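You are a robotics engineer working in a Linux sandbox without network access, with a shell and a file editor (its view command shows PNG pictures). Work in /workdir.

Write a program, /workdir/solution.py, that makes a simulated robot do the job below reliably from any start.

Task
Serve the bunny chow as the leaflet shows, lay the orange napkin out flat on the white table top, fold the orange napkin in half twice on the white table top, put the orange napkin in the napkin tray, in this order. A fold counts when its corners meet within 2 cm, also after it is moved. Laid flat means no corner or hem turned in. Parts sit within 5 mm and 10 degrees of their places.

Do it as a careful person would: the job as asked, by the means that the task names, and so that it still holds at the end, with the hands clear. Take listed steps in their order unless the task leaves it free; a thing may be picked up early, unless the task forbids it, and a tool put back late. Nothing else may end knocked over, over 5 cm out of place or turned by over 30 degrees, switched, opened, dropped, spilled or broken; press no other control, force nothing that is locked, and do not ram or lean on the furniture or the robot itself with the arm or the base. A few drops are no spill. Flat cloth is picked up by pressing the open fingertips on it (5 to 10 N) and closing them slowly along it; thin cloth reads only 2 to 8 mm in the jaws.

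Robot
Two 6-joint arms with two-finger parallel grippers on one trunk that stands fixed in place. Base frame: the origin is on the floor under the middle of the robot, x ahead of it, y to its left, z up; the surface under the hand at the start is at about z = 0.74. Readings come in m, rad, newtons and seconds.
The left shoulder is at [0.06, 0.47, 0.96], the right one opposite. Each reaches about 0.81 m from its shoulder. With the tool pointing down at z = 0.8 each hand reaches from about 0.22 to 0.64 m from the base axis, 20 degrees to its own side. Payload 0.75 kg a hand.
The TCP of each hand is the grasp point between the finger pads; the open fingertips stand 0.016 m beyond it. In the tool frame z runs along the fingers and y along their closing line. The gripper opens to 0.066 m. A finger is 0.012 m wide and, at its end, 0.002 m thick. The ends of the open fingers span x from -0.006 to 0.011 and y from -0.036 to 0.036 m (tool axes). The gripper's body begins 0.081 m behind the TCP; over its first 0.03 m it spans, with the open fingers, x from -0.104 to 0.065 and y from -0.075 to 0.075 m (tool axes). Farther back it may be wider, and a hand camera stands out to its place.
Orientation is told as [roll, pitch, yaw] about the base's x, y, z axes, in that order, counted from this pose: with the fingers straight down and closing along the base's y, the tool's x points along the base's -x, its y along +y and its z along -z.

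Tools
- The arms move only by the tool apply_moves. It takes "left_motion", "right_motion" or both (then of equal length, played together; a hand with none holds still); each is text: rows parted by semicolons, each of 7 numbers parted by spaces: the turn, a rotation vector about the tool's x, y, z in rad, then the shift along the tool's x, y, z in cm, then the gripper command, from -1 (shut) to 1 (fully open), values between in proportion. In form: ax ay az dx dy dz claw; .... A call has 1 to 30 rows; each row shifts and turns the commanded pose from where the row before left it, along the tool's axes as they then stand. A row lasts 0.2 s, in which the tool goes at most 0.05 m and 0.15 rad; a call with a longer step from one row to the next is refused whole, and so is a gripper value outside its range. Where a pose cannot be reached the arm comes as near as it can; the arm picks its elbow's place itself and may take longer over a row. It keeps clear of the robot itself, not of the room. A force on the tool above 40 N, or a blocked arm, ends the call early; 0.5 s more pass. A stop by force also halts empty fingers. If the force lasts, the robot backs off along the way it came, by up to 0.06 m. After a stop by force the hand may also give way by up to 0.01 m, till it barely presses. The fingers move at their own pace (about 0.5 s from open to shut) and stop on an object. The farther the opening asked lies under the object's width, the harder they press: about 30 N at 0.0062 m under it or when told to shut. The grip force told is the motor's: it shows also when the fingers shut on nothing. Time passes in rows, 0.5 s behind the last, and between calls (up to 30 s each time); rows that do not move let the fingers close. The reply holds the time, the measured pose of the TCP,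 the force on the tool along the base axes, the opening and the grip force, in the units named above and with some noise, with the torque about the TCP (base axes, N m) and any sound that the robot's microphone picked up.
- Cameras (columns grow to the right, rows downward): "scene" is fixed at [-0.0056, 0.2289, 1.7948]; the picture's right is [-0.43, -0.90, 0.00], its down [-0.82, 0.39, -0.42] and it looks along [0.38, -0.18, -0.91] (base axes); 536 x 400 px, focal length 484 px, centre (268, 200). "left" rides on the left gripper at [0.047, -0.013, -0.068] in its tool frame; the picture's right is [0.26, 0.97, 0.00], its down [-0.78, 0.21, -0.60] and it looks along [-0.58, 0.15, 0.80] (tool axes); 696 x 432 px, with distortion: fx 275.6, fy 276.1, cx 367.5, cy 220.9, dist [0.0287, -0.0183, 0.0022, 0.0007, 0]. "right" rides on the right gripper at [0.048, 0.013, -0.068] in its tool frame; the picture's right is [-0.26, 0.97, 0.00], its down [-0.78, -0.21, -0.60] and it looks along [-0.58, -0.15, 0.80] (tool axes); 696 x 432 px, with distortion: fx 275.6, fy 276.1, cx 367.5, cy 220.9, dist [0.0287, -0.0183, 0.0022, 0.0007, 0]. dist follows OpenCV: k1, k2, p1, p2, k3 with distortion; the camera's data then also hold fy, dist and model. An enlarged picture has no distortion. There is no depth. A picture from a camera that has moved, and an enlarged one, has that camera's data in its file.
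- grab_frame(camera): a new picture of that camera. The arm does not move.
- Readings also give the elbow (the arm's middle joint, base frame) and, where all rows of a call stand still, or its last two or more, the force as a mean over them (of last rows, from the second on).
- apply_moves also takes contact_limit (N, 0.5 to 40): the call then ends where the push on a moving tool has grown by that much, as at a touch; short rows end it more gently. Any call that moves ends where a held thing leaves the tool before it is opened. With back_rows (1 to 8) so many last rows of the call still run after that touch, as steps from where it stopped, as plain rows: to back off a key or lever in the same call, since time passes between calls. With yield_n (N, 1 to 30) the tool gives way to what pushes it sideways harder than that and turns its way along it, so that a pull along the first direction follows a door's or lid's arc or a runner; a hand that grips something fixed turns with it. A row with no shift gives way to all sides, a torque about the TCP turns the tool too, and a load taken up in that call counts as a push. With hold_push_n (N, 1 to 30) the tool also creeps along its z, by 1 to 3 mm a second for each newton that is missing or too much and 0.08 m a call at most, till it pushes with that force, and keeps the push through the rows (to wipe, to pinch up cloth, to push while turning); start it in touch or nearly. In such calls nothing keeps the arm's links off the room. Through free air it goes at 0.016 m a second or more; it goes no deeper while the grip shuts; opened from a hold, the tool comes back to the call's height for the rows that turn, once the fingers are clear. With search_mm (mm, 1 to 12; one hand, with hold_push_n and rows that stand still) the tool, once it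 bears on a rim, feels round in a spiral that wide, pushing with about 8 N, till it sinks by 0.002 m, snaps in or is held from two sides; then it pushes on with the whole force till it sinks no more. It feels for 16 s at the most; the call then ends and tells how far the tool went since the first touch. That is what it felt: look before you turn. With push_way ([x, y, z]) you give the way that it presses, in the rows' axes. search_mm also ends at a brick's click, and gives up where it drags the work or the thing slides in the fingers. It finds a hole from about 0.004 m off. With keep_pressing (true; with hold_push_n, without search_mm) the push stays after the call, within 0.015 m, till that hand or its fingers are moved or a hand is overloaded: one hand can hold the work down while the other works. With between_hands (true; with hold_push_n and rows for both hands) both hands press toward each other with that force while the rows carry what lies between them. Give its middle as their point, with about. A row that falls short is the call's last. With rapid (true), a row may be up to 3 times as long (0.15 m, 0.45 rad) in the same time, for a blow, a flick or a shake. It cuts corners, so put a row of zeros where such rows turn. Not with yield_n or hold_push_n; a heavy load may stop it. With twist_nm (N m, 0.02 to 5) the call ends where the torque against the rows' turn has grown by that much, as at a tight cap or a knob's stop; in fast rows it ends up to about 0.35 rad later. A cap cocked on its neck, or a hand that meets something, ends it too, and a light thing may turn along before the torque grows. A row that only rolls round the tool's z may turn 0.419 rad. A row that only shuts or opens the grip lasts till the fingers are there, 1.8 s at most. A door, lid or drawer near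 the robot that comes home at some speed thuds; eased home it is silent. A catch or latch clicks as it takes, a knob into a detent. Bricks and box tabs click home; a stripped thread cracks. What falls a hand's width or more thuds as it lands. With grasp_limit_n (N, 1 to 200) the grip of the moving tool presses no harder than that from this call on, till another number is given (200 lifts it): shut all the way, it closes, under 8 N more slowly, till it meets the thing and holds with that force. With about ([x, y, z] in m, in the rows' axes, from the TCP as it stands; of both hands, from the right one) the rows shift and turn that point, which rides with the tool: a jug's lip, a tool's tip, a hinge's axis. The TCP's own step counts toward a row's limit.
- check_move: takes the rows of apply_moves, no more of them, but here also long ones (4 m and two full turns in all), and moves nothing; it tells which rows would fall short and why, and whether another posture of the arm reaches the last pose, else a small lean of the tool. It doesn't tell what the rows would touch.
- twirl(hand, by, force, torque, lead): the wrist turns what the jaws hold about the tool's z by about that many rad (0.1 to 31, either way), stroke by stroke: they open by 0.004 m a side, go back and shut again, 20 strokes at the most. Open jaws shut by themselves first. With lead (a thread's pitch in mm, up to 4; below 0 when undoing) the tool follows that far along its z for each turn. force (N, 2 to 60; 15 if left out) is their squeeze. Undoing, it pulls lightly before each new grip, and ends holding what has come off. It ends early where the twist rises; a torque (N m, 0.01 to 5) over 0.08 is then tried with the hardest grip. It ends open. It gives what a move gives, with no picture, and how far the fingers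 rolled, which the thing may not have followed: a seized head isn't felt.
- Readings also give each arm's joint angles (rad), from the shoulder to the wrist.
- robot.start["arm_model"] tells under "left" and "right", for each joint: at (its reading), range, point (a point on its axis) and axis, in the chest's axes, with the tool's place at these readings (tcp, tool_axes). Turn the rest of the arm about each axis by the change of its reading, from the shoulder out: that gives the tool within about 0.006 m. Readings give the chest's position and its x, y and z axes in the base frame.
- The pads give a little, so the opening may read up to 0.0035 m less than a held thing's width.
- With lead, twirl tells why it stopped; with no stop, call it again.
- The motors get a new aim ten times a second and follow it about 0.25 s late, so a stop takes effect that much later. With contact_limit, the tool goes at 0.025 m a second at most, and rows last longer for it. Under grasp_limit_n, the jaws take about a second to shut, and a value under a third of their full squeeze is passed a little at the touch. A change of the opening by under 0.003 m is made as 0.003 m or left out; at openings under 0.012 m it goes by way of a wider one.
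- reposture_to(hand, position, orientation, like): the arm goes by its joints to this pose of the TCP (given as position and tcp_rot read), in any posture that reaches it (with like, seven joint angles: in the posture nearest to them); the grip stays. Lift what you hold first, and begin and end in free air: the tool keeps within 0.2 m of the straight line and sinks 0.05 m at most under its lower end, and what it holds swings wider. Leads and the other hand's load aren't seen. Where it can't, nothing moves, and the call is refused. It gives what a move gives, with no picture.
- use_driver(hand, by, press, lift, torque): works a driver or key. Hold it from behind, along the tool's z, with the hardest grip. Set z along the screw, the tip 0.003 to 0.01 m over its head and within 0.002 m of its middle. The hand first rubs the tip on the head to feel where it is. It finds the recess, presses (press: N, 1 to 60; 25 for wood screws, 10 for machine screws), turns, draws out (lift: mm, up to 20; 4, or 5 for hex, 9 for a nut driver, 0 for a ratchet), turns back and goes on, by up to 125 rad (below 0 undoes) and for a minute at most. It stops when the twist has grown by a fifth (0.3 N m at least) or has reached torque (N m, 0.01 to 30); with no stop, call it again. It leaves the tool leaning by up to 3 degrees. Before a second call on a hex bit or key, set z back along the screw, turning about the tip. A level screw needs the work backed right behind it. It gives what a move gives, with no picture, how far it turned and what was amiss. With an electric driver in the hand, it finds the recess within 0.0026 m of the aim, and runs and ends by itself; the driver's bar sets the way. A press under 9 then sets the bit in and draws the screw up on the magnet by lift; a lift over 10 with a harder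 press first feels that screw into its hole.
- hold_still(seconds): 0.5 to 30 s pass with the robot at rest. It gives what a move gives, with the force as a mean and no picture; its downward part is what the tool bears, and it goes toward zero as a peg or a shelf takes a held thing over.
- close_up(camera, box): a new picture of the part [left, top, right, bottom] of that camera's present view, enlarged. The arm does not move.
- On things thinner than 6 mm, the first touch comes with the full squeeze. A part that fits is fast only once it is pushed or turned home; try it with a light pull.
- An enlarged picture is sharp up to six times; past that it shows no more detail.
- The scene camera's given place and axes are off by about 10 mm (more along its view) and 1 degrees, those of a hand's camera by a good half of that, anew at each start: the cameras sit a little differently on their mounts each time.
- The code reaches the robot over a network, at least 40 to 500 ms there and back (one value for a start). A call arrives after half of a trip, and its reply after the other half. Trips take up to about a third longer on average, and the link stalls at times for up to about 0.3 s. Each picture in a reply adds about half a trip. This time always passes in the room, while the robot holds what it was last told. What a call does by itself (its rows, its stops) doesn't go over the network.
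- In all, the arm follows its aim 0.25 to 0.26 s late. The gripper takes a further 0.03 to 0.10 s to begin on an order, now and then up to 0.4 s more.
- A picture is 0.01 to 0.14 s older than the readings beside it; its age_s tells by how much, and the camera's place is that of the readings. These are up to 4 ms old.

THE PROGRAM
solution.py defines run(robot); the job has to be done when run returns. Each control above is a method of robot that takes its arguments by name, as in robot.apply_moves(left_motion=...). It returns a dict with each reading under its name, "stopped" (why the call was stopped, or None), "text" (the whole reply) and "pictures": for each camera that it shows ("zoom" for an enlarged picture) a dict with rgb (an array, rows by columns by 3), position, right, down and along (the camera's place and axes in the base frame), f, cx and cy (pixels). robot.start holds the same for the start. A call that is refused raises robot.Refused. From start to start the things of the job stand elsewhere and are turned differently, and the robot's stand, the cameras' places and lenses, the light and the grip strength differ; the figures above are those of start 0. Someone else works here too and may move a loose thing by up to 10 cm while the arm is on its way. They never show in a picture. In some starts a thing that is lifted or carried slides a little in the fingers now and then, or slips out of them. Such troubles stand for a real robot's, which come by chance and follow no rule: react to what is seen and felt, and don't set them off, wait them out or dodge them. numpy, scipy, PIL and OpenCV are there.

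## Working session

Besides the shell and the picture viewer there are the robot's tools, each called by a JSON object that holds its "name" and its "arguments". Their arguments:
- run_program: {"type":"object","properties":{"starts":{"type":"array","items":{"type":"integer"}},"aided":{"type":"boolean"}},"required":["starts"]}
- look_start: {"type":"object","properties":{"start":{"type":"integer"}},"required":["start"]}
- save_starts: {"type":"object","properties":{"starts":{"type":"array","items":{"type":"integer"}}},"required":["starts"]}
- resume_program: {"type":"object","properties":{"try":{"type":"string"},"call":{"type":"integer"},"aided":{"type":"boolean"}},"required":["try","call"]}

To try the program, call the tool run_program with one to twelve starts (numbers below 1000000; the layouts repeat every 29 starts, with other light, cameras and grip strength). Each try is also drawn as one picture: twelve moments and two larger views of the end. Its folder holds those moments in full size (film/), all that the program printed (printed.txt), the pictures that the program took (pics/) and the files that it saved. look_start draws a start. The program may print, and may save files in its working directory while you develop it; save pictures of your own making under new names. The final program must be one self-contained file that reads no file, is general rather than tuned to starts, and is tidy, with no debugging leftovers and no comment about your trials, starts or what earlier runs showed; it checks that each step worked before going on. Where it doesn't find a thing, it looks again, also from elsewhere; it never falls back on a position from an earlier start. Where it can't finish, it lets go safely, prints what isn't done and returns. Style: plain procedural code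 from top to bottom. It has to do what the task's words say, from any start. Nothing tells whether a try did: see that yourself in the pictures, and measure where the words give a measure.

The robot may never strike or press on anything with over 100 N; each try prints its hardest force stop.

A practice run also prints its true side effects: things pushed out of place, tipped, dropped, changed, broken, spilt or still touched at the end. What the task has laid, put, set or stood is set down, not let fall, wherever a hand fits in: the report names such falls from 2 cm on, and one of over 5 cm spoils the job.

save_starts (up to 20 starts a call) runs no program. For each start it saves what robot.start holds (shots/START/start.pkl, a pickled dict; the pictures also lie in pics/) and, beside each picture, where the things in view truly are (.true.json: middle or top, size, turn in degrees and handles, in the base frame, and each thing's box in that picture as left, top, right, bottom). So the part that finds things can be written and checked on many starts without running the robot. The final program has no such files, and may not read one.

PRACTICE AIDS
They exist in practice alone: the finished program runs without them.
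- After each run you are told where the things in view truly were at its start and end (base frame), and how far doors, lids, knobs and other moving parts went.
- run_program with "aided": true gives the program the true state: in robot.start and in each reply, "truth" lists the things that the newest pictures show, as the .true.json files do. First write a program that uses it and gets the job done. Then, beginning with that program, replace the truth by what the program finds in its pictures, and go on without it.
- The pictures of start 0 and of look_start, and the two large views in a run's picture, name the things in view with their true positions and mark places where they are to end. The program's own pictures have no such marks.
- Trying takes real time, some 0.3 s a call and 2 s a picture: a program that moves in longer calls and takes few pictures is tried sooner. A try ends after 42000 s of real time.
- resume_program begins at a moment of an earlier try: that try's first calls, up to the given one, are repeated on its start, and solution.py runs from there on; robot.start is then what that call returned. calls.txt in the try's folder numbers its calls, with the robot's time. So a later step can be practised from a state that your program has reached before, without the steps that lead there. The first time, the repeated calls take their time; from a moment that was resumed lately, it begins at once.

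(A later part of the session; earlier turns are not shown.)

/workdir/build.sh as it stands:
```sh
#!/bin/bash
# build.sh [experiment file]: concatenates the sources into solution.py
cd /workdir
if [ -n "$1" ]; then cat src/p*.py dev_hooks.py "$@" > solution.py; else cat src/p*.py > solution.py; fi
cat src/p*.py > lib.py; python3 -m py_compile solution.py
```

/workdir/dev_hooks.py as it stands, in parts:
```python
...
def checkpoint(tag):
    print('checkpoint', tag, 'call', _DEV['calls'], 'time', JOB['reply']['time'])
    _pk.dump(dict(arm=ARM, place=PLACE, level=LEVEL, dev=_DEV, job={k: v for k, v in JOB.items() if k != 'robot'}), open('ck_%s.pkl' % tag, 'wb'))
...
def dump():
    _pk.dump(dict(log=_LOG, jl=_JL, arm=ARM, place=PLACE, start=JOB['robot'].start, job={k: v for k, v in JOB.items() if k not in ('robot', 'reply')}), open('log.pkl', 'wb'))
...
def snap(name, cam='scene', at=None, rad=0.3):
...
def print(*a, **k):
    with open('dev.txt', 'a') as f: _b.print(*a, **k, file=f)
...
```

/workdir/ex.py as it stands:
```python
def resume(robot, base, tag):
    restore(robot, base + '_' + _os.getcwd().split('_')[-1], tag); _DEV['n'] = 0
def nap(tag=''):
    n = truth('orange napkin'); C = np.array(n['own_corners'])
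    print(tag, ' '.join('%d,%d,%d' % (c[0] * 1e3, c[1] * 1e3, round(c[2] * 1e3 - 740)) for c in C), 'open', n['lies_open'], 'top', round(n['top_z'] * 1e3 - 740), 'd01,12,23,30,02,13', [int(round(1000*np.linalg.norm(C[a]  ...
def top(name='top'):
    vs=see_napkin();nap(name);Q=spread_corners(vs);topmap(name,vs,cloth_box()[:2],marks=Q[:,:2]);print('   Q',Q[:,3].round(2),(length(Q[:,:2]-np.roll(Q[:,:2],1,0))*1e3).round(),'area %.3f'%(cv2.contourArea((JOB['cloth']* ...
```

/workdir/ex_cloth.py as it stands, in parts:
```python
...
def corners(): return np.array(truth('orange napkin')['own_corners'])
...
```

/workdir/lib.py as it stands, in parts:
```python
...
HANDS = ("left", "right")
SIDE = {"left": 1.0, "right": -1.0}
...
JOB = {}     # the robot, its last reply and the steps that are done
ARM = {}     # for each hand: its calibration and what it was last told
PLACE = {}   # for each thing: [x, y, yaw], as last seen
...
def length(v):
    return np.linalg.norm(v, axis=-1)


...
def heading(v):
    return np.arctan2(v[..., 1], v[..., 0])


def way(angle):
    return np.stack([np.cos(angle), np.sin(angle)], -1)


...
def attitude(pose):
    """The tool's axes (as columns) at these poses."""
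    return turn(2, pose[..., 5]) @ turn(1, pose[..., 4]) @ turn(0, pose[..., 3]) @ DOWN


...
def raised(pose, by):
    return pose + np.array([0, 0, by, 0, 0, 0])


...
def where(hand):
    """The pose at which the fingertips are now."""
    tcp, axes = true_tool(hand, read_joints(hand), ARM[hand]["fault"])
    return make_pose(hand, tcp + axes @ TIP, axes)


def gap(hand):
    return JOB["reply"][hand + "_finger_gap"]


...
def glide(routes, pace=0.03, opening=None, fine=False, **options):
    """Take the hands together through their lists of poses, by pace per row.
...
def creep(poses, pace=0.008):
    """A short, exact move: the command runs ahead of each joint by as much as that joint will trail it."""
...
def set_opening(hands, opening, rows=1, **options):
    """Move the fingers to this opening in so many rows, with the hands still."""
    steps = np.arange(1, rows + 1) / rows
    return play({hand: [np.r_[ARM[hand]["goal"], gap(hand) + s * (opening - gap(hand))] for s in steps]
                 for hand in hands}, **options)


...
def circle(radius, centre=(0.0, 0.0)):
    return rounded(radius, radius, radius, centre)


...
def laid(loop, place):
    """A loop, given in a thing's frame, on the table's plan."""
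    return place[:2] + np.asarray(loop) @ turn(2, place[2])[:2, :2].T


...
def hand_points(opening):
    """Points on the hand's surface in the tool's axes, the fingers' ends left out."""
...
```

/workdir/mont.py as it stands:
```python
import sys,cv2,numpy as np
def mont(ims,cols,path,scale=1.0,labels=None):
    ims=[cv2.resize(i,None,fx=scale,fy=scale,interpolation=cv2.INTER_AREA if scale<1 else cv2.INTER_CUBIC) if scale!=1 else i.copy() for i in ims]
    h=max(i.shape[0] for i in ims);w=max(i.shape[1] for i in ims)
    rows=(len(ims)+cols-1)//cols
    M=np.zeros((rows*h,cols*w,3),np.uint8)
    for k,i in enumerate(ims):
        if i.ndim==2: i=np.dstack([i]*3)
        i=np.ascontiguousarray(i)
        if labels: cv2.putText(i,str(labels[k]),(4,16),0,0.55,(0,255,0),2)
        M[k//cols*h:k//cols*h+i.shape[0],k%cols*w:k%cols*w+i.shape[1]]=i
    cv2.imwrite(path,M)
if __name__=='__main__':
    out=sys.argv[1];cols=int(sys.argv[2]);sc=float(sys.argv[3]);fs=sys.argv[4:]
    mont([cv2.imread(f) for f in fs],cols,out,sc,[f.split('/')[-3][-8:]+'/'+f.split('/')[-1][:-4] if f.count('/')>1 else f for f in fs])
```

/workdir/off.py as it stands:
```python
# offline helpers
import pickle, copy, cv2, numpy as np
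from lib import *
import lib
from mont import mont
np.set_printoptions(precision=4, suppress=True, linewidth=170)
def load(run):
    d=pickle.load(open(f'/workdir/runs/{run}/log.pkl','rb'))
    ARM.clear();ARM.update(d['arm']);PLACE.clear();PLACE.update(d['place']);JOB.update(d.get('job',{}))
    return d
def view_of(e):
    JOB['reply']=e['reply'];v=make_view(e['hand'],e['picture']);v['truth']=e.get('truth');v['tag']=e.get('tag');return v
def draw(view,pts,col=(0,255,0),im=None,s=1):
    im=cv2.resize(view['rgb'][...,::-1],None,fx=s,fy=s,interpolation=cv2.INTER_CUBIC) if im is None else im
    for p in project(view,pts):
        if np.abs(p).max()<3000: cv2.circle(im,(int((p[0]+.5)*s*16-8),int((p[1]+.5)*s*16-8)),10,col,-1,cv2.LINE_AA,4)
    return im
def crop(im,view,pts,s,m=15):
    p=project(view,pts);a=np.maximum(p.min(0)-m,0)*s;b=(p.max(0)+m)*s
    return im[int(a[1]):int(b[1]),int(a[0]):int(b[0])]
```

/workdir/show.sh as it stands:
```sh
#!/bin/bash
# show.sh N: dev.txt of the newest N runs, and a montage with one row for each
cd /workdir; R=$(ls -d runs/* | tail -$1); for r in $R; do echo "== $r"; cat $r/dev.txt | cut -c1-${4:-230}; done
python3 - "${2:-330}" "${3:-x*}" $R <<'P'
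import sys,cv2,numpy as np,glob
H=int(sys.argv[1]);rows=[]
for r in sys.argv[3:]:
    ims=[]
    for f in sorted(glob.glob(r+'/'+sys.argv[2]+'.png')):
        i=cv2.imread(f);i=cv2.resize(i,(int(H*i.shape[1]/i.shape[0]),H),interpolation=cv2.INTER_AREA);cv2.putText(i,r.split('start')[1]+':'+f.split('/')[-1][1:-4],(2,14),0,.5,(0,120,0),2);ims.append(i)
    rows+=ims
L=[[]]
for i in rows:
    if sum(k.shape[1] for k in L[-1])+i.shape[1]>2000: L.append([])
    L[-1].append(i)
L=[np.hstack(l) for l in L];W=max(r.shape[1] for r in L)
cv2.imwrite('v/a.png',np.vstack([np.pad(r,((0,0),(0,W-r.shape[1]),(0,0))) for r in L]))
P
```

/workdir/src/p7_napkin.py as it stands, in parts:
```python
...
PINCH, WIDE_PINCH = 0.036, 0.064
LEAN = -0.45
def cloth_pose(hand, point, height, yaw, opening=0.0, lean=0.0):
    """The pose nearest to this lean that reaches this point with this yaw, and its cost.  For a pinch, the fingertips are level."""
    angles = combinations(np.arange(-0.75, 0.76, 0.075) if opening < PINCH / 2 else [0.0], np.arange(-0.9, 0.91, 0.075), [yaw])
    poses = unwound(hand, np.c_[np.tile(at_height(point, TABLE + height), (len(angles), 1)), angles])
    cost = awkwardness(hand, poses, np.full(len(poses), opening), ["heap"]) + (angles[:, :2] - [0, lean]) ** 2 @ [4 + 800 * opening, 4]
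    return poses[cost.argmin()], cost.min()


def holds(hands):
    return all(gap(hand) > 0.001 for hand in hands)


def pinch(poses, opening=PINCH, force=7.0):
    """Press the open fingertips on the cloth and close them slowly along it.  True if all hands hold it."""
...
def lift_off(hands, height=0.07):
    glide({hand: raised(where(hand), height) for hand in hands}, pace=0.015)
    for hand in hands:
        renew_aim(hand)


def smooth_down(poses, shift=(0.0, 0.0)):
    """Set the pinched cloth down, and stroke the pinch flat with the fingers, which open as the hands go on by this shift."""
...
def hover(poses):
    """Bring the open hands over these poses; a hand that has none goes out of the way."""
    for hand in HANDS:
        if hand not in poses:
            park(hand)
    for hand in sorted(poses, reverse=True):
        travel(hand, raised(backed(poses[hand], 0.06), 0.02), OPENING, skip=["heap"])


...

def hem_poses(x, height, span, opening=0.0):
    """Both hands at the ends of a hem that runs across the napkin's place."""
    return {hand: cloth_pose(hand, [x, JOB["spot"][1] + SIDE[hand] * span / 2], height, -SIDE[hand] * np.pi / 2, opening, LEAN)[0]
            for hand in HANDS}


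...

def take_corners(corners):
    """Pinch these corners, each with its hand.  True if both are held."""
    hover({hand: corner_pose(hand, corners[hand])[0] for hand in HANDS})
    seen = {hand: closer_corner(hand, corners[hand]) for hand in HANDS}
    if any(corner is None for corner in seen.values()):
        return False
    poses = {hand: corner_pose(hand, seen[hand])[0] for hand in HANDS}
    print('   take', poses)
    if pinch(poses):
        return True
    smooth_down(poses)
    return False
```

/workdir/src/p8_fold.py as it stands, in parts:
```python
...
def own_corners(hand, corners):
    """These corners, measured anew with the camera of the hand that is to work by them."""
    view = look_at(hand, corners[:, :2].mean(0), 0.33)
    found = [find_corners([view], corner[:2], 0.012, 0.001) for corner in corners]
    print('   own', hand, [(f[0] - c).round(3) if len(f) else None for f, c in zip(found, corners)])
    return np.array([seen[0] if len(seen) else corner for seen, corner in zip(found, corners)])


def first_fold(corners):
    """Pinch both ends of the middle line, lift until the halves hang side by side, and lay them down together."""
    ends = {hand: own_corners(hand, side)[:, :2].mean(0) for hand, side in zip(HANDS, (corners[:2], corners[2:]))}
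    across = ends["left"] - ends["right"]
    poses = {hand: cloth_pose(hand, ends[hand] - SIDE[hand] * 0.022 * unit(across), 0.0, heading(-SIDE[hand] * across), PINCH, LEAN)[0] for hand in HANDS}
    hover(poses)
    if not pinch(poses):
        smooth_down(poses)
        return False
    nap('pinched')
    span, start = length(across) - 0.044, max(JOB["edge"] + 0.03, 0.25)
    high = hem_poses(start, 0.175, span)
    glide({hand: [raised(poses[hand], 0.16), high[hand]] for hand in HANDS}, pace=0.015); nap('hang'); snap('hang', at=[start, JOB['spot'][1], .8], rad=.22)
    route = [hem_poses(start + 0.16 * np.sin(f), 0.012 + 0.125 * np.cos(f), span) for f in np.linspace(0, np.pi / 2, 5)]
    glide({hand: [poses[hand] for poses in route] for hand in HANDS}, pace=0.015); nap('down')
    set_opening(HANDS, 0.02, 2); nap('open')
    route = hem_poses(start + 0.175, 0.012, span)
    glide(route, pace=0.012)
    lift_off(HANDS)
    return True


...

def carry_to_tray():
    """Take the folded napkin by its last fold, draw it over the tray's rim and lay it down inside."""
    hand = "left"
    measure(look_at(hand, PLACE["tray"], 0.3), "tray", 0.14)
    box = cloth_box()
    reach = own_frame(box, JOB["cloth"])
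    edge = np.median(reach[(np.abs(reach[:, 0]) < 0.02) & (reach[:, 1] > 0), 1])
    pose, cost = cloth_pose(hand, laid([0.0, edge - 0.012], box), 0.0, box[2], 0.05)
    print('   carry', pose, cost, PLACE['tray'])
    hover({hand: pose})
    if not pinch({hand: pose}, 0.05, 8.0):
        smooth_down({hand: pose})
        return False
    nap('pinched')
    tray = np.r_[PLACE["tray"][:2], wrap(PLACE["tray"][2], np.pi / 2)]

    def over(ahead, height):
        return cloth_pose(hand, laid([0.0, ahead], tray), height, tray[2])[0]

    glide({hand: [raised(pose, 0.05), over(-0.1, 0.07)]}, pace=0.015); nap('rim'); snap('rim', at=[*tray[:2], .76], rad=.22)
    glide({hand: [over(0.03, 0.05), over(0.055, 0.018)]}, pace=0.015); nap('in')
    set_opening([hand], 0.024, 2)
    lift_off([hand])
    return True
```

View /workdir/v/a.png

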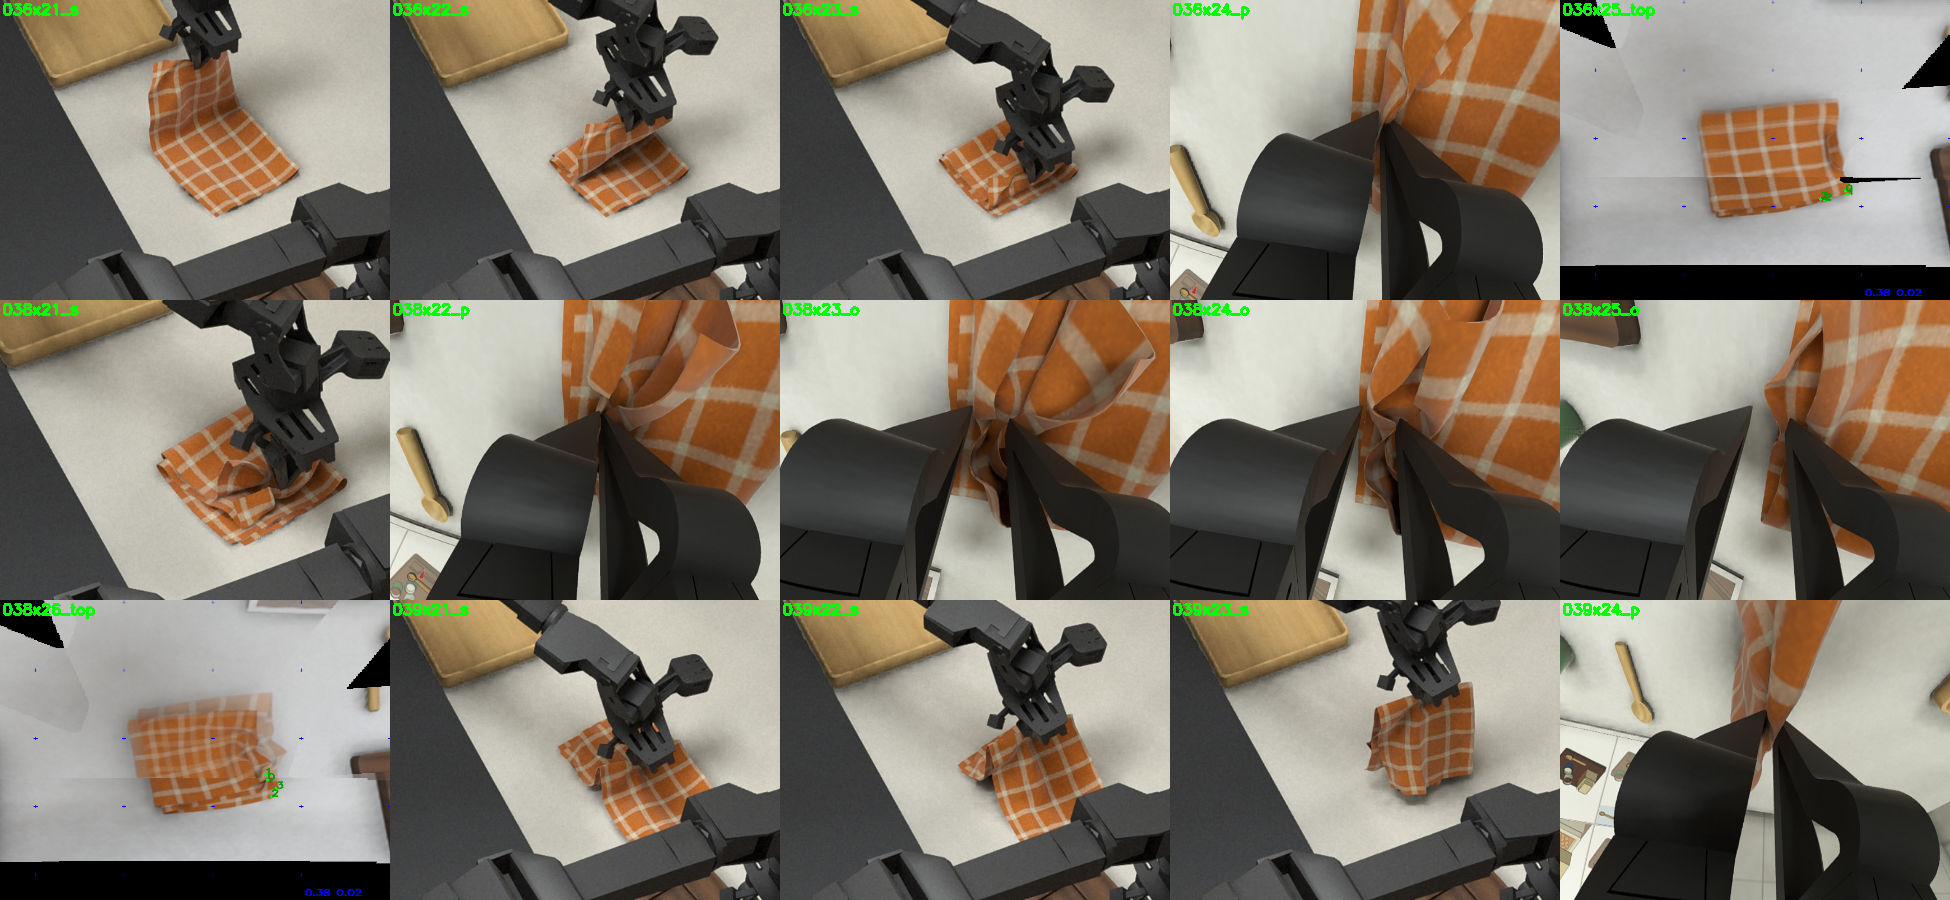

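```bash
cd /workdir && python3 - <<'P'
s=open('src/p7_napkin.py').read()
a=s.index('def hem_poses');b=s.index('def take_corners')
s=s[:a]+'''# How the left and the right hand stand on a line of cloth between them: each one's yaw and lean.
STANCE = {"spread": ((-np.pi / 2, LEAN), (np.pi / 2, LEAN)),
          "first fold": ((np.pi / 2, 0.0), (np.pi / 2, 0.0)),
          "second fold": ((np.pi / 2, 0.3), (np.pi / 2, -0.6))}


def pair_poses(stance, place, span, ahead, height, opening=0.0):
    """Both hands at the ends of a line that runs across this place, so far ahead of it."""
    return {hand: cloth_pose(hand, laid([ahead, SIDE[hand] * span / 2], place), height, place[2] + yaw, opening, lean)[0]
            for hand, (yaw, lean) in zip(HANDS, STANCE[stance])}


def glide_pair(route, pace=0.015):
    glide({hand: [poses[hand] for poses in route] for hand in HANDS}, pace)


def hands_span():
    return length(where("left")[:2] - where("right")[:2])


def stretch(stance, place, span, ahead, height):
    """Part the hands until the cloth between them holds them back.  Gives the span at which it is just taut."""
    for span in np.arange(span + 0.01, 0.33, 0.01):
        creep(pair_poses(stance, place, span, ahead, height))
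        if span - hands_span() > 0.004 or not holds(HANDS):
            break
    return hands_span() - 0.004


def hang_and_lay():
    """Lift the napkin by the two corners in hand, let it hang free and draw it down onto its place."""
    place, span = np.r_[JOB["spot"], 0.0], min(0.22, hands_span())
    glide_pair([{hand: raised(where(hand), 0.04) for hand in HANDS}, pair_poses("spread", place, span, -0.11, 0.31)], 0.02)
    span = stretch("spread", place, span, -0.11, 0.31)
    print('   span', span, [gap(h) for h in HANDS]); nap()
    glide_pair([pair_poses("spread", place, span, ahead, height)
                for ahead, height in ((-0.163, 0.29), (-0.078, 0.188), (0.022, 0.104), (0.122, 0.02))], 0.02); nap()
    smooth_down(pair_poses("spread", place, span, 0.122, 0.0, PINCH / 3), (0.022, 0.0))
    JOB["cloth"] = JOB["spot"] + circle(0.1)


'''+s[b:]
s=s.replace("np.arange(-0.75, 0.76, 0.075) if opening < PINCH / 2","np.arange(-0.9, 0.91, 0.075) if opening < PINCH / 2")
open('src/p7_napkin.py','w').write(s)
s=open('src/p8_fold.py').read()
a=s.index('def first_fold');b=s.index('def carry_to_tray')
s=s[:a]+'''def pinch_line(stance, place, span, opening, force):
    """Pinch both ends of the line across this place.  True if both hands hold it."""
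    poses = pair_poses(stance, place, span, 0.0, 0.0, opening)
    print('   line', poses)
    hover(poses)
    if pinch(poses, opening, force):
        nap('pinched')
        return True
    smooth_down(poses)
    return False


def lay_double(stance, place, span, sign):
    """Lay the two hanging halves down together on this place, the fold leading forward (1) or backward (-1)."""
    glide_pair([pair_poses(stance, place, span, -0.085 * sign, 0.175)]); nap('hang'); snap('hang', at=[*place[:2], .8], rad=.22)
    glide_pair([pair_poses(stance, place, span, sign * (0.16 * np.sin(f) - 0.085), 0.012 + 0.125 * np.cos(f)) for f in np.linspace(0, np.pi / 2, 5)]); nap('down')
    snap('down', at=[*place[:2], .8], rad=.22)
    set_opening(HANDS, 0.02, 2)
    glide_pair([pair_poses(stance, place, span, 0.09 * sign, 0.012)], 0.012)
    lift_off(HANDS)
    JOB["cloth"] = place[:2] + circle(0.1)


def first_fold(corners):
    """Pinch both ends of the middle line, lift until the halves hang side by side, turn them and lay them down."""
    left, right = (own_corners(hand, side)[:, :2].mean(0) for hand, side in zip(HANDS, (corners[:2], corners[2:])))
    line_place, span = np.r_[(left + right) / 2, heading(left - right) - np.pi / 2], length(left - right) - 0.044
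    line_place[:2] += 0.004 * way(line_place[2])
    if not pinch_line("first fold", line_place, span, PINCH, 7.0):
        return False
    place = np.array([max(JOB["edge"] + 0.175, 0.37), 0.01, -1.35])
    glide_pair([pair_poses("first fold", line_place + s * (place - line_place), span, 0.0, height) for s, height in ((0, 0.06), (0, 0.175), (0.33, 0.175), (0.67, 0.175), (1, 0.175))])
    lay_double("first fold", place, span, -1)
    return True


def second_fold(corners):
    """Pinch both layers at both ends of the strip's middle line, lift until the halves hang side by side, and lay them down."""
    hem = corners[[3, 2], :2]
    facing = heading(hem[0] - hem[1])
    line_place, span = np.r_[hem.mean(0) + 0.072 * way(facing + np.pi / 2), facing], 0.098
    if not pinch_line("second fold", line_place, span, WIDE_PINCH, 13.0):
        return False
    place = np.array([max(JOB["edge"] + 0.125, 0.335), line_place[1], 0.35])
    glide_pair([pair_poses("second fold", line_place, span, 0.0, height) for height in (0.06, 0.175)])
    lay_double("second fold", place, span, 1)
    return True


'''+s[b:]
open('src/p8_fold.py','w').write(s)
P
cat > t27.py <<'E'
from off import *
d=load('059_start13')
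def hp(p,o):
    return p[:3]+hand_points(o)@attitude(p).T
def apart(P,o=0):
    a,b=hp(P['left'],o),hp(P['right'],o);return length(a[:,None]-b).min()
P={'left':np.array([.5127,.2262,.83,0,0,1.3238]),'right':np.array([.4584,.0705-.014,.83,0,-.6,.5746])};print('056',apart(P,.066))
for edge in (.136,.21,.286):
    PLACE['leaflet']=np.array([edge+.41,-.1,0]);PLACE['tray'][0]=edge+.17;print('edge',edge)
    def rep(tag,st,pl,span,ah,h,o=0):
        P=pair_poses(st,pl,span,ah,h,o);print('  ',tag,*['%s %s c%.1f'%(k[0],P[k][[0,1,3,4]].round(2),cloth_pose(k,P[k][:2],h,P[k][5],o,STANCE[st][k=='right'][1])[1]) for k in P],'apart %.3f'%apart(P,o))
    rep('pinch1','first fold',np.array([max(edge+.205,.38),0,0]),.252,0,0,.036)
    pl=np.array([max(edge+.175,.37),.01,-1.35])
    for ah,h in ((.085,.175),(.085,.137),(-.028,.1),(-.09,.012)): rep('lay1','first fold',pl,.252,ah,h)
    rep('pinch2','second fold',pl+[0,0,np.pi/2],.098,0,0,.064)
    pl=np.array([max(edge+.125,.335),.01,.35])
    for ah,h in ((-.085,.175),(-.085,.137),(.028,.1),(.09,.012)): rep('lay2','second fold',pl,.098,ah,h)
E
./build.sh; python3 t27.py
```

```text
056 0.08570628092441243
edge 0.136
   pinch1 l [ 0.38  0.13  0.   -0.  ] c0.0 r [ 0.38 -0.13  0.   -0.  ] c0.0 apart 0.070
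   lay1 l [ 0.51 -0.05 -0.53 -0.3 ] c1.6 r [ 0.27 -0.1  -0.   -0.  ] c0.0 apart 0.049
   lay1 l [ 0.51 -0.05 -0.53 -0.23] c1.4 r [ 0.27 -0.1  -0.   -0.  ] c0.0 apart 0.052
   lay1 l [ 0.49  0.06 -0.15 -0.  ] c0.1 r [ 0.24  0.01 -0.   -0.  ] c0.0 apart 0.070
   lay1 l [ 0.47  0.13 -0.08 -0.  ] c0.0 r [0.23 0.07 0.15 0.07] c0.1 apart 0.062
   pinch2 l [0.36 0.06 0.   0.3 ] c0.0 r [ 0.38 -0.04  0.   -0.6 ] c0.0 apart 0.049
   lay2 l [0.24 0.03 0.22 0.37] c0.2 r [ 0.27 -0.07 -0.   -0.6 ] c0.0 apart 0.054
   lay2 l [0.24 0.03 0.15 0.45] c0.2 r [ 0.27 -0.07 -0.   -0.6 ] c0.0 apart 0.062
   lay2 l [ 0.34  0.07 -0.    0.3 ] c0.0 r [ 0.38 -0.03 -0.   -0.6 ] c0.0 apart 0.049
   lay2 l [ 0.4   0.09 -0.    0.3 ] c0.0 r [ 0.44 -0.01 -0.08 -0.6 ] c0.0 apart 0.048
edge 0.21
   pinch1 l [ 0.42  0.13  0.   -0.  ] c0.0 r [ 0.42 -0.13  0.   -0.  ] c0.0 apart 0.070
   lay1 l [ 0.53 -0.05 -0.53 -0.38] c1.8 r [ 0.28 -0.1  -0.   -0.  ] c0.0 apart 0.049
   lay1 l [ 0.53 -0.05 -0.53 -0.3 ] c1.6 r [ 0.28 -0.1  -0.   -0.  ] c0.0 apart 0.049
   lay1 l [ 0.5   0.06 -0.15 -0.08] c0.1 r [ 0.26  0.01 -0.   -0.  ] c0.0 apart 0.062
   lay1 l [ 0.49  0.13 -0.   -0.  ] c0.0 r [ 0.24  0.07  0.07 -0.08] c0.0 apart 0.079
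   pinch2 l [0.37 0.06 0.   0.3 ] c0.0 r [ 0.4  -0.04  0.   -0.6 ] c0.0 apart 0.049
   lay2 l [0.24 0.03 0.22 0.37] c0.2 r [ 0.27 -0.07 -0.   -0.6 ] c0.0 apart 0.054
   lay2 l [0.24 0.03 0.15 0.45] c0.2 r [ 0.27 -0.07 -0.   -0.6 ] c0.0 apart 0.062
   lay2 l [ 0.34  0.07 -0.    0.3 ] c0.0 r [ 0.38 -0.03 -0.   -0.6 ] c0.0 apart 0.049
   lay2 l [ 0.4   0.09 -0.    0.3 ] c0.0 r [ 0.44 -0.01 -0.08 -0.6 ] c0.0 apart 0.048
edge 0.286
   pinch1 l [ 0.49  0.13  0.   -0.  ] c0.0 r [ 0.49 -0.13  0.   -0.08] c0.0 apart 0.079
   lay1 l [ 0.6  -0.05 -0.68 -0.68] c3.9 r [ 0.36 -0.1  -0.   -0.  ] c0.0 apart 0.028
   lay1 l [ 0.6  -0.05 -0.68 -0.6 ] c3.7 r [ 0.36 -0.1  -0.   -0.  ] c0.0 apart 0.031
   lay1 l [ 0.58  0.06 -0.3  -0.3 ] c0.7 r [ 0.33  0.01 -0.   -0.  ] c0.0 apart 0.046
   lay1 l [ 0.56  0.13 -0.23 -0.15] c0.4 r [ 0.32  0.07  0.15 -0.15] c0.2 apart 0.077
   pinch2 l [0.45 0.06 0.   0.3 ] c0.0 r [ 0.47 -0.04  0.   -0.6 ] c0.2 apart 0.049
   lay2 l [0.31 0.03 0.15 0.3 ] c0.1 r [ 0.35 -0.07 -0.   -0.6 ] c0.0 apart 0.049
   lay2 l [0.31 0.03 0.07 0.37] c0.0 r [ 0.35 -0.07 -0.   -0.6 ] c0.0 apart 0.056
   lay2 l [ 0.42  0.07 -0.    0.3 ] c0.0 r [ 0.45 -0.03 -0.   -0.6 ] c0.0 apart 0.049
   lay2 l [ 0.48  0.09 -0.    0.3 ] c0.0 r [ 0.51 -0.01 -0.3  -0.6 ] c0.6 apart 0.045
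```

```bash
cd /workdir && python3 - <<'P'
s=open('src/p7_napkin.py').read()
s=s.replace("for hand in sorted(poses, reverse=True):","for hand in sorted(poses, key=lambda hand: abs(ARM[hand][\"goal\"][1])):")
open('src/p7_napkin.py','w').write(s)
P
cat > e16.py <<'E'
def run(robot):
    resume(robot,'059','flat')
    try:
        vs,Q=top()
        first_fold(Q);nap();vs,Q=top();checkpoint('f1')
        second_fold(Q);nap();vs,Q=top();checkpoint('f2')
    finally: dump()
E
./build.sh ex.py e16.py
```

```text
(no output)
```

{"name": "resume_program", "arguments": {"try": "059_start13", "call": 340, "aided": true}}

```text
start 13: the program ran to its end; ended at 658 s after 74 calls; force stops 0; side effects: none; picture: runs/061_start13/film.png
truly, at the start (base frame, m): serving board middle [0.319, -0.219, 0.748], turned -88.0 degrees; curry-filled loaf middle [0.512, -0.316, 0.77], turned -111.0 degrees; bread plug middle [0.318, -0.527, 0.752], turned -5.0 degrees; sambal spoon middle [0.523, -0.102, 0.746], turned -70.0 degrees; carrot sambal dish middle [0.562, -0.445, 0.756], turned 80.0 degrees; chutney dish middle [0.366, -0.397, 0.756], turned -163.0 degrees; raita dish middle [0.291, -0.387, 0.756], turned 123.0 degrees; orange napkin middle [0.392, 0.056, 0.756], its own corners [[0.351, 0.074, 0.74], [0.337, 0.007, 0.755], [0.47, -0.067, 0.741], [0.454, 0.163, 0.743]], 35% lying open; white table top top [0.506, -0.01, 0.74], turned -90.0 degrees; tray top [0.331, 0.303, 0.745], turned -92.0 degrees; napkin tray middle [0.331, 0.303, 0.754], turned -92.0 degrees; leaflet middle [0.692, -0.094, 0.873], turned -95.0 degrees
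truly, at the end (base frame, m): serving board middle [0.314, -0.307, 0.748], turned -86.0 degrees; curry-filled loaf middle [0.31, -0.245, 0.779], turned 94.0 degrees; bread plug middle [0.312, -0.246, 0.812], turned 94.0 degrees; sambal spoon middle [0.262, -0.349, 0.755], turned -86.0 degrees; carrot sambal dish middle [0.365, -0.315, 0.765], turned -6.0 degrees; chutney dish middle [0.369, -0.379, 0.765], turned 113.0 degrees; raita dish middle [0.313, -0.352, 0.765], turned 39.0 degrees; orange napkin middle [0.376, 0.061, 0.747], its own corners [[0.325, -0.02, 0.741], [0.315, -0.017, 0.742], [0.31, -0.018, 0.744], [0.358, -0.022, 0.741]], 24% lying open; white table top top [0.506, -0.01, 0.74], turned -90.0 degrees; tray top [0.331, 0.303, 0.745], turned -92.0 degrees; napkin tray middle [0.331, 0.303, 0.754], turned -92.0 degrees; leaflet middle [0.692, -0.094, 0.873], turned -95.0 degrees
```

```bash
cd /workdir && ./show.sh 1 380
```

```text
== runs/061_start13
top 262,140,1 268,-146,1 558,-148,6 555,144,1 open 0.97 top 6 d01,12,23,30,02,13 [286, 290, 292, 293, 413, 408]
   Q [0.61 0.9  0.97 0.81] [296. 294. 284. 292.] area 0.942
   own left [array([ 0.001, -0.001,  0.   ,  0.228]), None]
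   own right [None, array([0.   , 0.002, 0.   , 0.128])]
   line {'left': array([ 0.4067,  0.1244,  0.74  ,  0.    , -0.    ,  1.6003]), 'right': array([ 0.4139, -0.1201,  0.74  ,  0.    , -0.    ,  1.6003])}
   touch [(array([ 1. ,  0.1, -0.1]), 6.2), (array([1.7, 1.4, 2.6]), 6.6)] gap [0.0037, 0.0053]
pinched 288,151,1 288,-141,1 553,-145,4 541,151,1 open 0.87 top 19 d01,12,23,30,02,13 [292, 265, 296, 253, 397, 386]
hang 553,-49,41 270,-85,26 252,-102,40 541,-53,41 open 0.13 top 182 d01,12,23,30,02,13 [286, 28, 293, 13, 306, 273]
down 542,8,1 258,-66,2 245,-66,4 530,8,2 open 0.46 top 26 d01,12,23,30,02,13 [293, 13, 294, 12, 306, 282]
 538,13,1 254,-57,1 240,-56,4 526,13,2 open 0.49 top 24 d01,12,23,30,02,13 [292, 14, 294, 12, 306, 281]
top 538,13,1 254,-57,1 240,-56,4 526,13,2 open 0.49 top 24 d01,12,23,30,02,13 [292, 14, 294, 12, 306, 281]
   Q [0.79 0.55 0.79 0.8 ] [137. 287. 133. 306.] area 0.462
checkpoint f1 call 386 time 585.8
   line {'left': array([0.3565, 0.0985, 0.74  , 0.    , 0.3   , 1.8015]), 'right': array([ 0.3789,  0.0031,  0.74  ,  0.    , -0.6   ,  1.8015])}
   touch [(array([ 1.5, -0. ,  2.1]), 12.6), (array([2.8, 6.8, 5.7]), 12.9)] gap [0.0035, 0.011]
pinched 525,17,1 280,-40,2 277,-48,3 505,8,2 open 0.4 top 26 d01,12,23,30,02,13 [252, 9, 235, 22, 256, 230]
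hang 287,-31,23 273,-31,30 255,-35,30 289,-40,39 open 0.08 top 187 d01,12,23,30,02,13 [16, 18, 36, 18, 33, 20]
down 315,-22,1 306,-20,2 301,-21,4 348,-24,1 open 0.23 top 35 d01,12,23,30,02,13 [9, 5, 47, 33, 14, 42]
 325,-20,1 315,-17,2 310,-18,4 358,-22,1 open 0.24 top 38 d01,12,23,30,02,13 [10, 5, 48, 33, 15, 43]
top 325,-20,1 315,-17,2 310,-18,4 358,-22,1 open 0.24 top 38 d01,12,23,30,02,13 [10, 5, 48, 33, 15, 43]
   Q [0.64 0.38 0.54 0.73] [154. 130. 143. 159.] area 0.242
checkpoint f2 call 414 time 657.9
```

View /workdir/v/a.png

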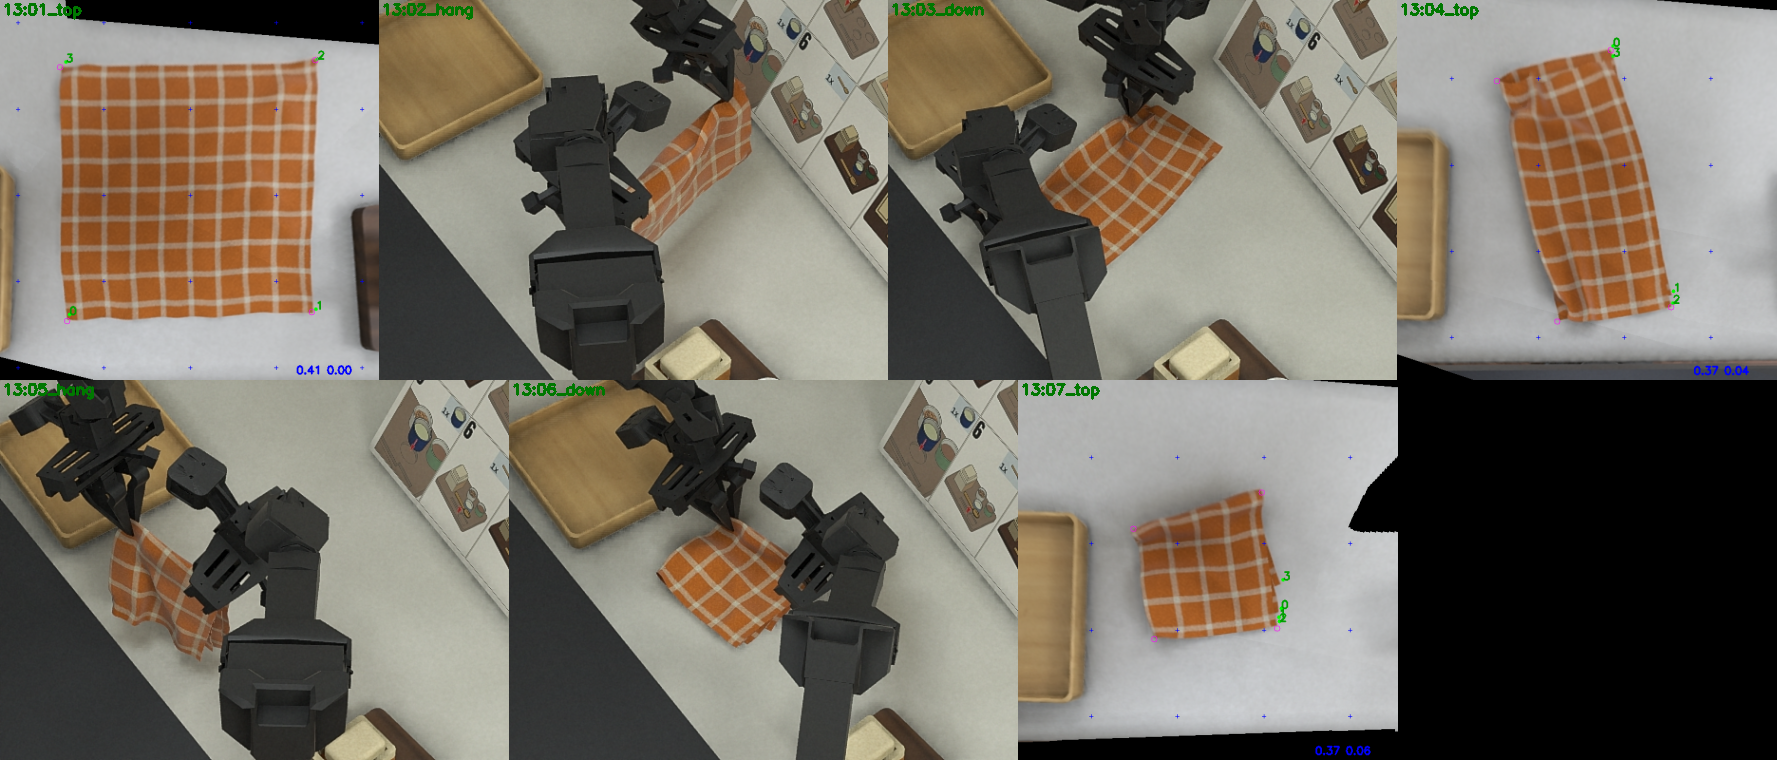

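```bash
cd /workdir && for r in runs/02[89]_start22 runs/03[01]_start22; do echo "=== $r"; awk '/^def run\(robot\)/{p=1} p' $r/solution.py | cut -c1-190 | grep -v "^ *try\|finally\|^def run" | head -18; cut -c1-200 $r/printed.txt | grep -a nap | tail -3 | sed 's/0\.//g; s/, /,/g'; done; python3 - <<'P'
import cv2,numpy as np,glob
fs=sorted(glob.glob('runs/035_start22/x*.png'))[:4]+sorted(glob.glob('runs/036_start22/x*.png'))[:2]+sorted(glob.glob('runs/028_start22/x*.png'))[-4:]
ims=[cv2.resize(cv2.imread(f),(390,300)) for f in fs]
for i,f in zip(ims,fs): cv2.putText(i,f[5:8]+f.split('/')[-1][:-4],(2,14),0,.5,(0,255,0),2)
while len(ims)%5: ims.append(np.zeros_like(ims[0]))
cv2.imwrite('v/a.png',np.vstack([np.hstack(ims[i:i+5]) for i in range(0,len(ims),5)]))
P
```

```text
=== runs/028_start22
    restore(robot,'027_start22','a')
        C=nap();m=np.array([.383,-.025,.75])
        print(joints_for('right',np.array([.3914,-.0294,.88,0,0,1.285])))
        P={h:pitched(h,m[:2]+[0,SIDE[h]*.125],SIDE[h]*np.pi/2*(1 if h=='left' else 1)) for h in HANDS};print(P)
        glide({h:raised(P[h],.14) for h in HANDS});pinch(P,.036,rows=4);nap()
        def go(s,z,r=0): glide({h:make_pose(h,P[h][:3]+[s,0,z],turn(1,r)@attitude(P[h])) for h in HANDS},pace=.015);nap()
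        go(0,.08);go(0,.17);snap('s',at=m,rad=.2);snap('l','left');checkpoint('up')
        go(-.09,.15)
        for f in (.3,.6,.9,1.2,1.45): go(-.09+.18*np.sin(f),.13*np.cos(f),f*.3)
        go(.095,.008,.45);snap('s',at=m,rad=.2);snap('l','left')
        set_opening(HANDS,.02,3);go(.11,.03,.45);go(.11,.1,0)
        over(m);nap();checkpoint('a')
 nap [[368,129,744],[343,107,741],[362,-172,741],[363,-158,741]] 48 78 [033 28  014 287] {}
 nap [[368,129,743],[343,107,741],[362,-171,741],[363,-157,741]] 5 757 [033 279 014 286] {}
 nap [[368,129,743],[343,107,741],[362,-171,741],[363,-157,741]] 5 757 [033 279 014 286] {}
=== runs/029_start22
    restore(robot,'028_start22','a')
        C=nap();m=np.array([.42,-.025,.75]);h='left'
        slide(h,pitched(h,[.44,.085],-.78),[.02,0],2,0);nap()
        slide(h,pitched(h,[.39,.085],-.78),[0,.015],6,0);nap()
        over(m)
        slide(h,pitched(h,[.353,.095],-.78),[.008,.015],3,0);nap()
        over(m);nap();checkpoint('a')
 nap [[39,144,743],[36,13,742],[355,-157,741],[358,-143,741]] 52 755 [033 287 014 289] {}
 nap [[393,146,742],[369,138,742],[349,-15,741],[354,-139,742]] 51 756 [025 289 012 288] {}
 nap [[393,146,742],[369,138,742],[349,-15,741],[354,-139,742]] 51 756 [025 289 012 288] {}
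=== runs/030_start22
    restore(robot,'027_start22','a')
        C0=nap();m=np.array([.383,-.025,.75]);h='left'
        P=pitched(h,m[:2]+[0,SIDE[h]*.125],np.pi/2)
        def rep(t):
            C=np.array(truth('orange napkin')['own_corners']);print(t,'gap',gap(h),'d',((C-C0)[:2,:2]*1e3).round().ravel(),'miss',((where(h)-P)*1e3).round(1),'F',round(lifting(h)-ARM[h]['idl
        glide({h:[raised(P,.14),raised(P,.06)]},opening=.036);descend({h:P});rep('down');press([h],7);rep('press');snap('p',h)
        for o in(.028,.02,.013,0):
            set_opening([h],o,2);rep('o');snap('p',h)
        shut([h]);rep('shut')
        for o in(.02,.036): set_opening([h],o,2);rep('open')
        snap('p',h)
 nap [[523,12,741],[243,109,741],[248,-17,744],[518,-156,741]] 94 752 [28  279 27  276] {}
=== runs/031_start22
    restore(robot,'027_start22','a')
        C=nap();m=np.array([.383,-.025,.75]);Q=quad(over(m),m)
        L,R=(Q[0]+Q[1])/2,(Q[2]+Q[3])/2;d=unit(L-R)
        P={'left':pitched('left',L-.02*d,heading(d)),'right':pitched('right',R+.02*d,heading(-d))};print(P)
        glide({h:raised(P[h],.14) for h in HANDS});pinch(P,.036);nap()
        def go(s,z,r=0): glide({h:make_pose(h,P[h][:3]+[s,0,z],turn(1,r)@attitude(P[h])) for h in HANDS},pace=.015)
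        go(0,.08);go(0,.17);nap()
        go(-.09,.15)
        for f in (.3,.6,.9,1.2,1.45): go(-.09+.16*np.sin(f),.13*np.cos(f),f*.15)
        go(.075,.008,.2);nap()
        set_opening(HANDS,.02,1);go(.085,.03,.2);go(.085,.1,0)
        Q=quad(over(m),m);nap();checkpoint('f1')
        h='left';c=Q.mean(0);d=unit(Q[0]+Q[3]-Q[1]-Q[2])
        P={h:pitched(h,c,heading(d))};glide({h:raised(P[h],.14)});pinch(P,.036);nap();snap('p',h)
        def go(s,z,r=0): glide({h:make_pose(h,P[h][:3]+[0,s,z],turn(0,-r)@attitude(P[h]))},pace=.015)
        go(0,.08);snap('s',at=m,rad=.2);go(0,.18);nap();snap('s',at=m,rad=.2)
        go(-.04,.16)
        for f in (.3,.6,.9,1.2,1.45): go(-.04+.17*np.sin(f),.14*np.cos(f),f*.3)
 nap [[304,091,745],[387,-053,765],[359,-002,756],[341,-162,748]] 27 9 [167 059 161 256] {}
 nap [[316,099,745],[366,-001,772],[298,004,743],[327,-116,741]] 28 786 [115 074 123 215] {}
 nap [[316,105,745],[368,003,772],[299,009,743],[332,-116,741]] 29 787 [118 075 129 222] {}
```

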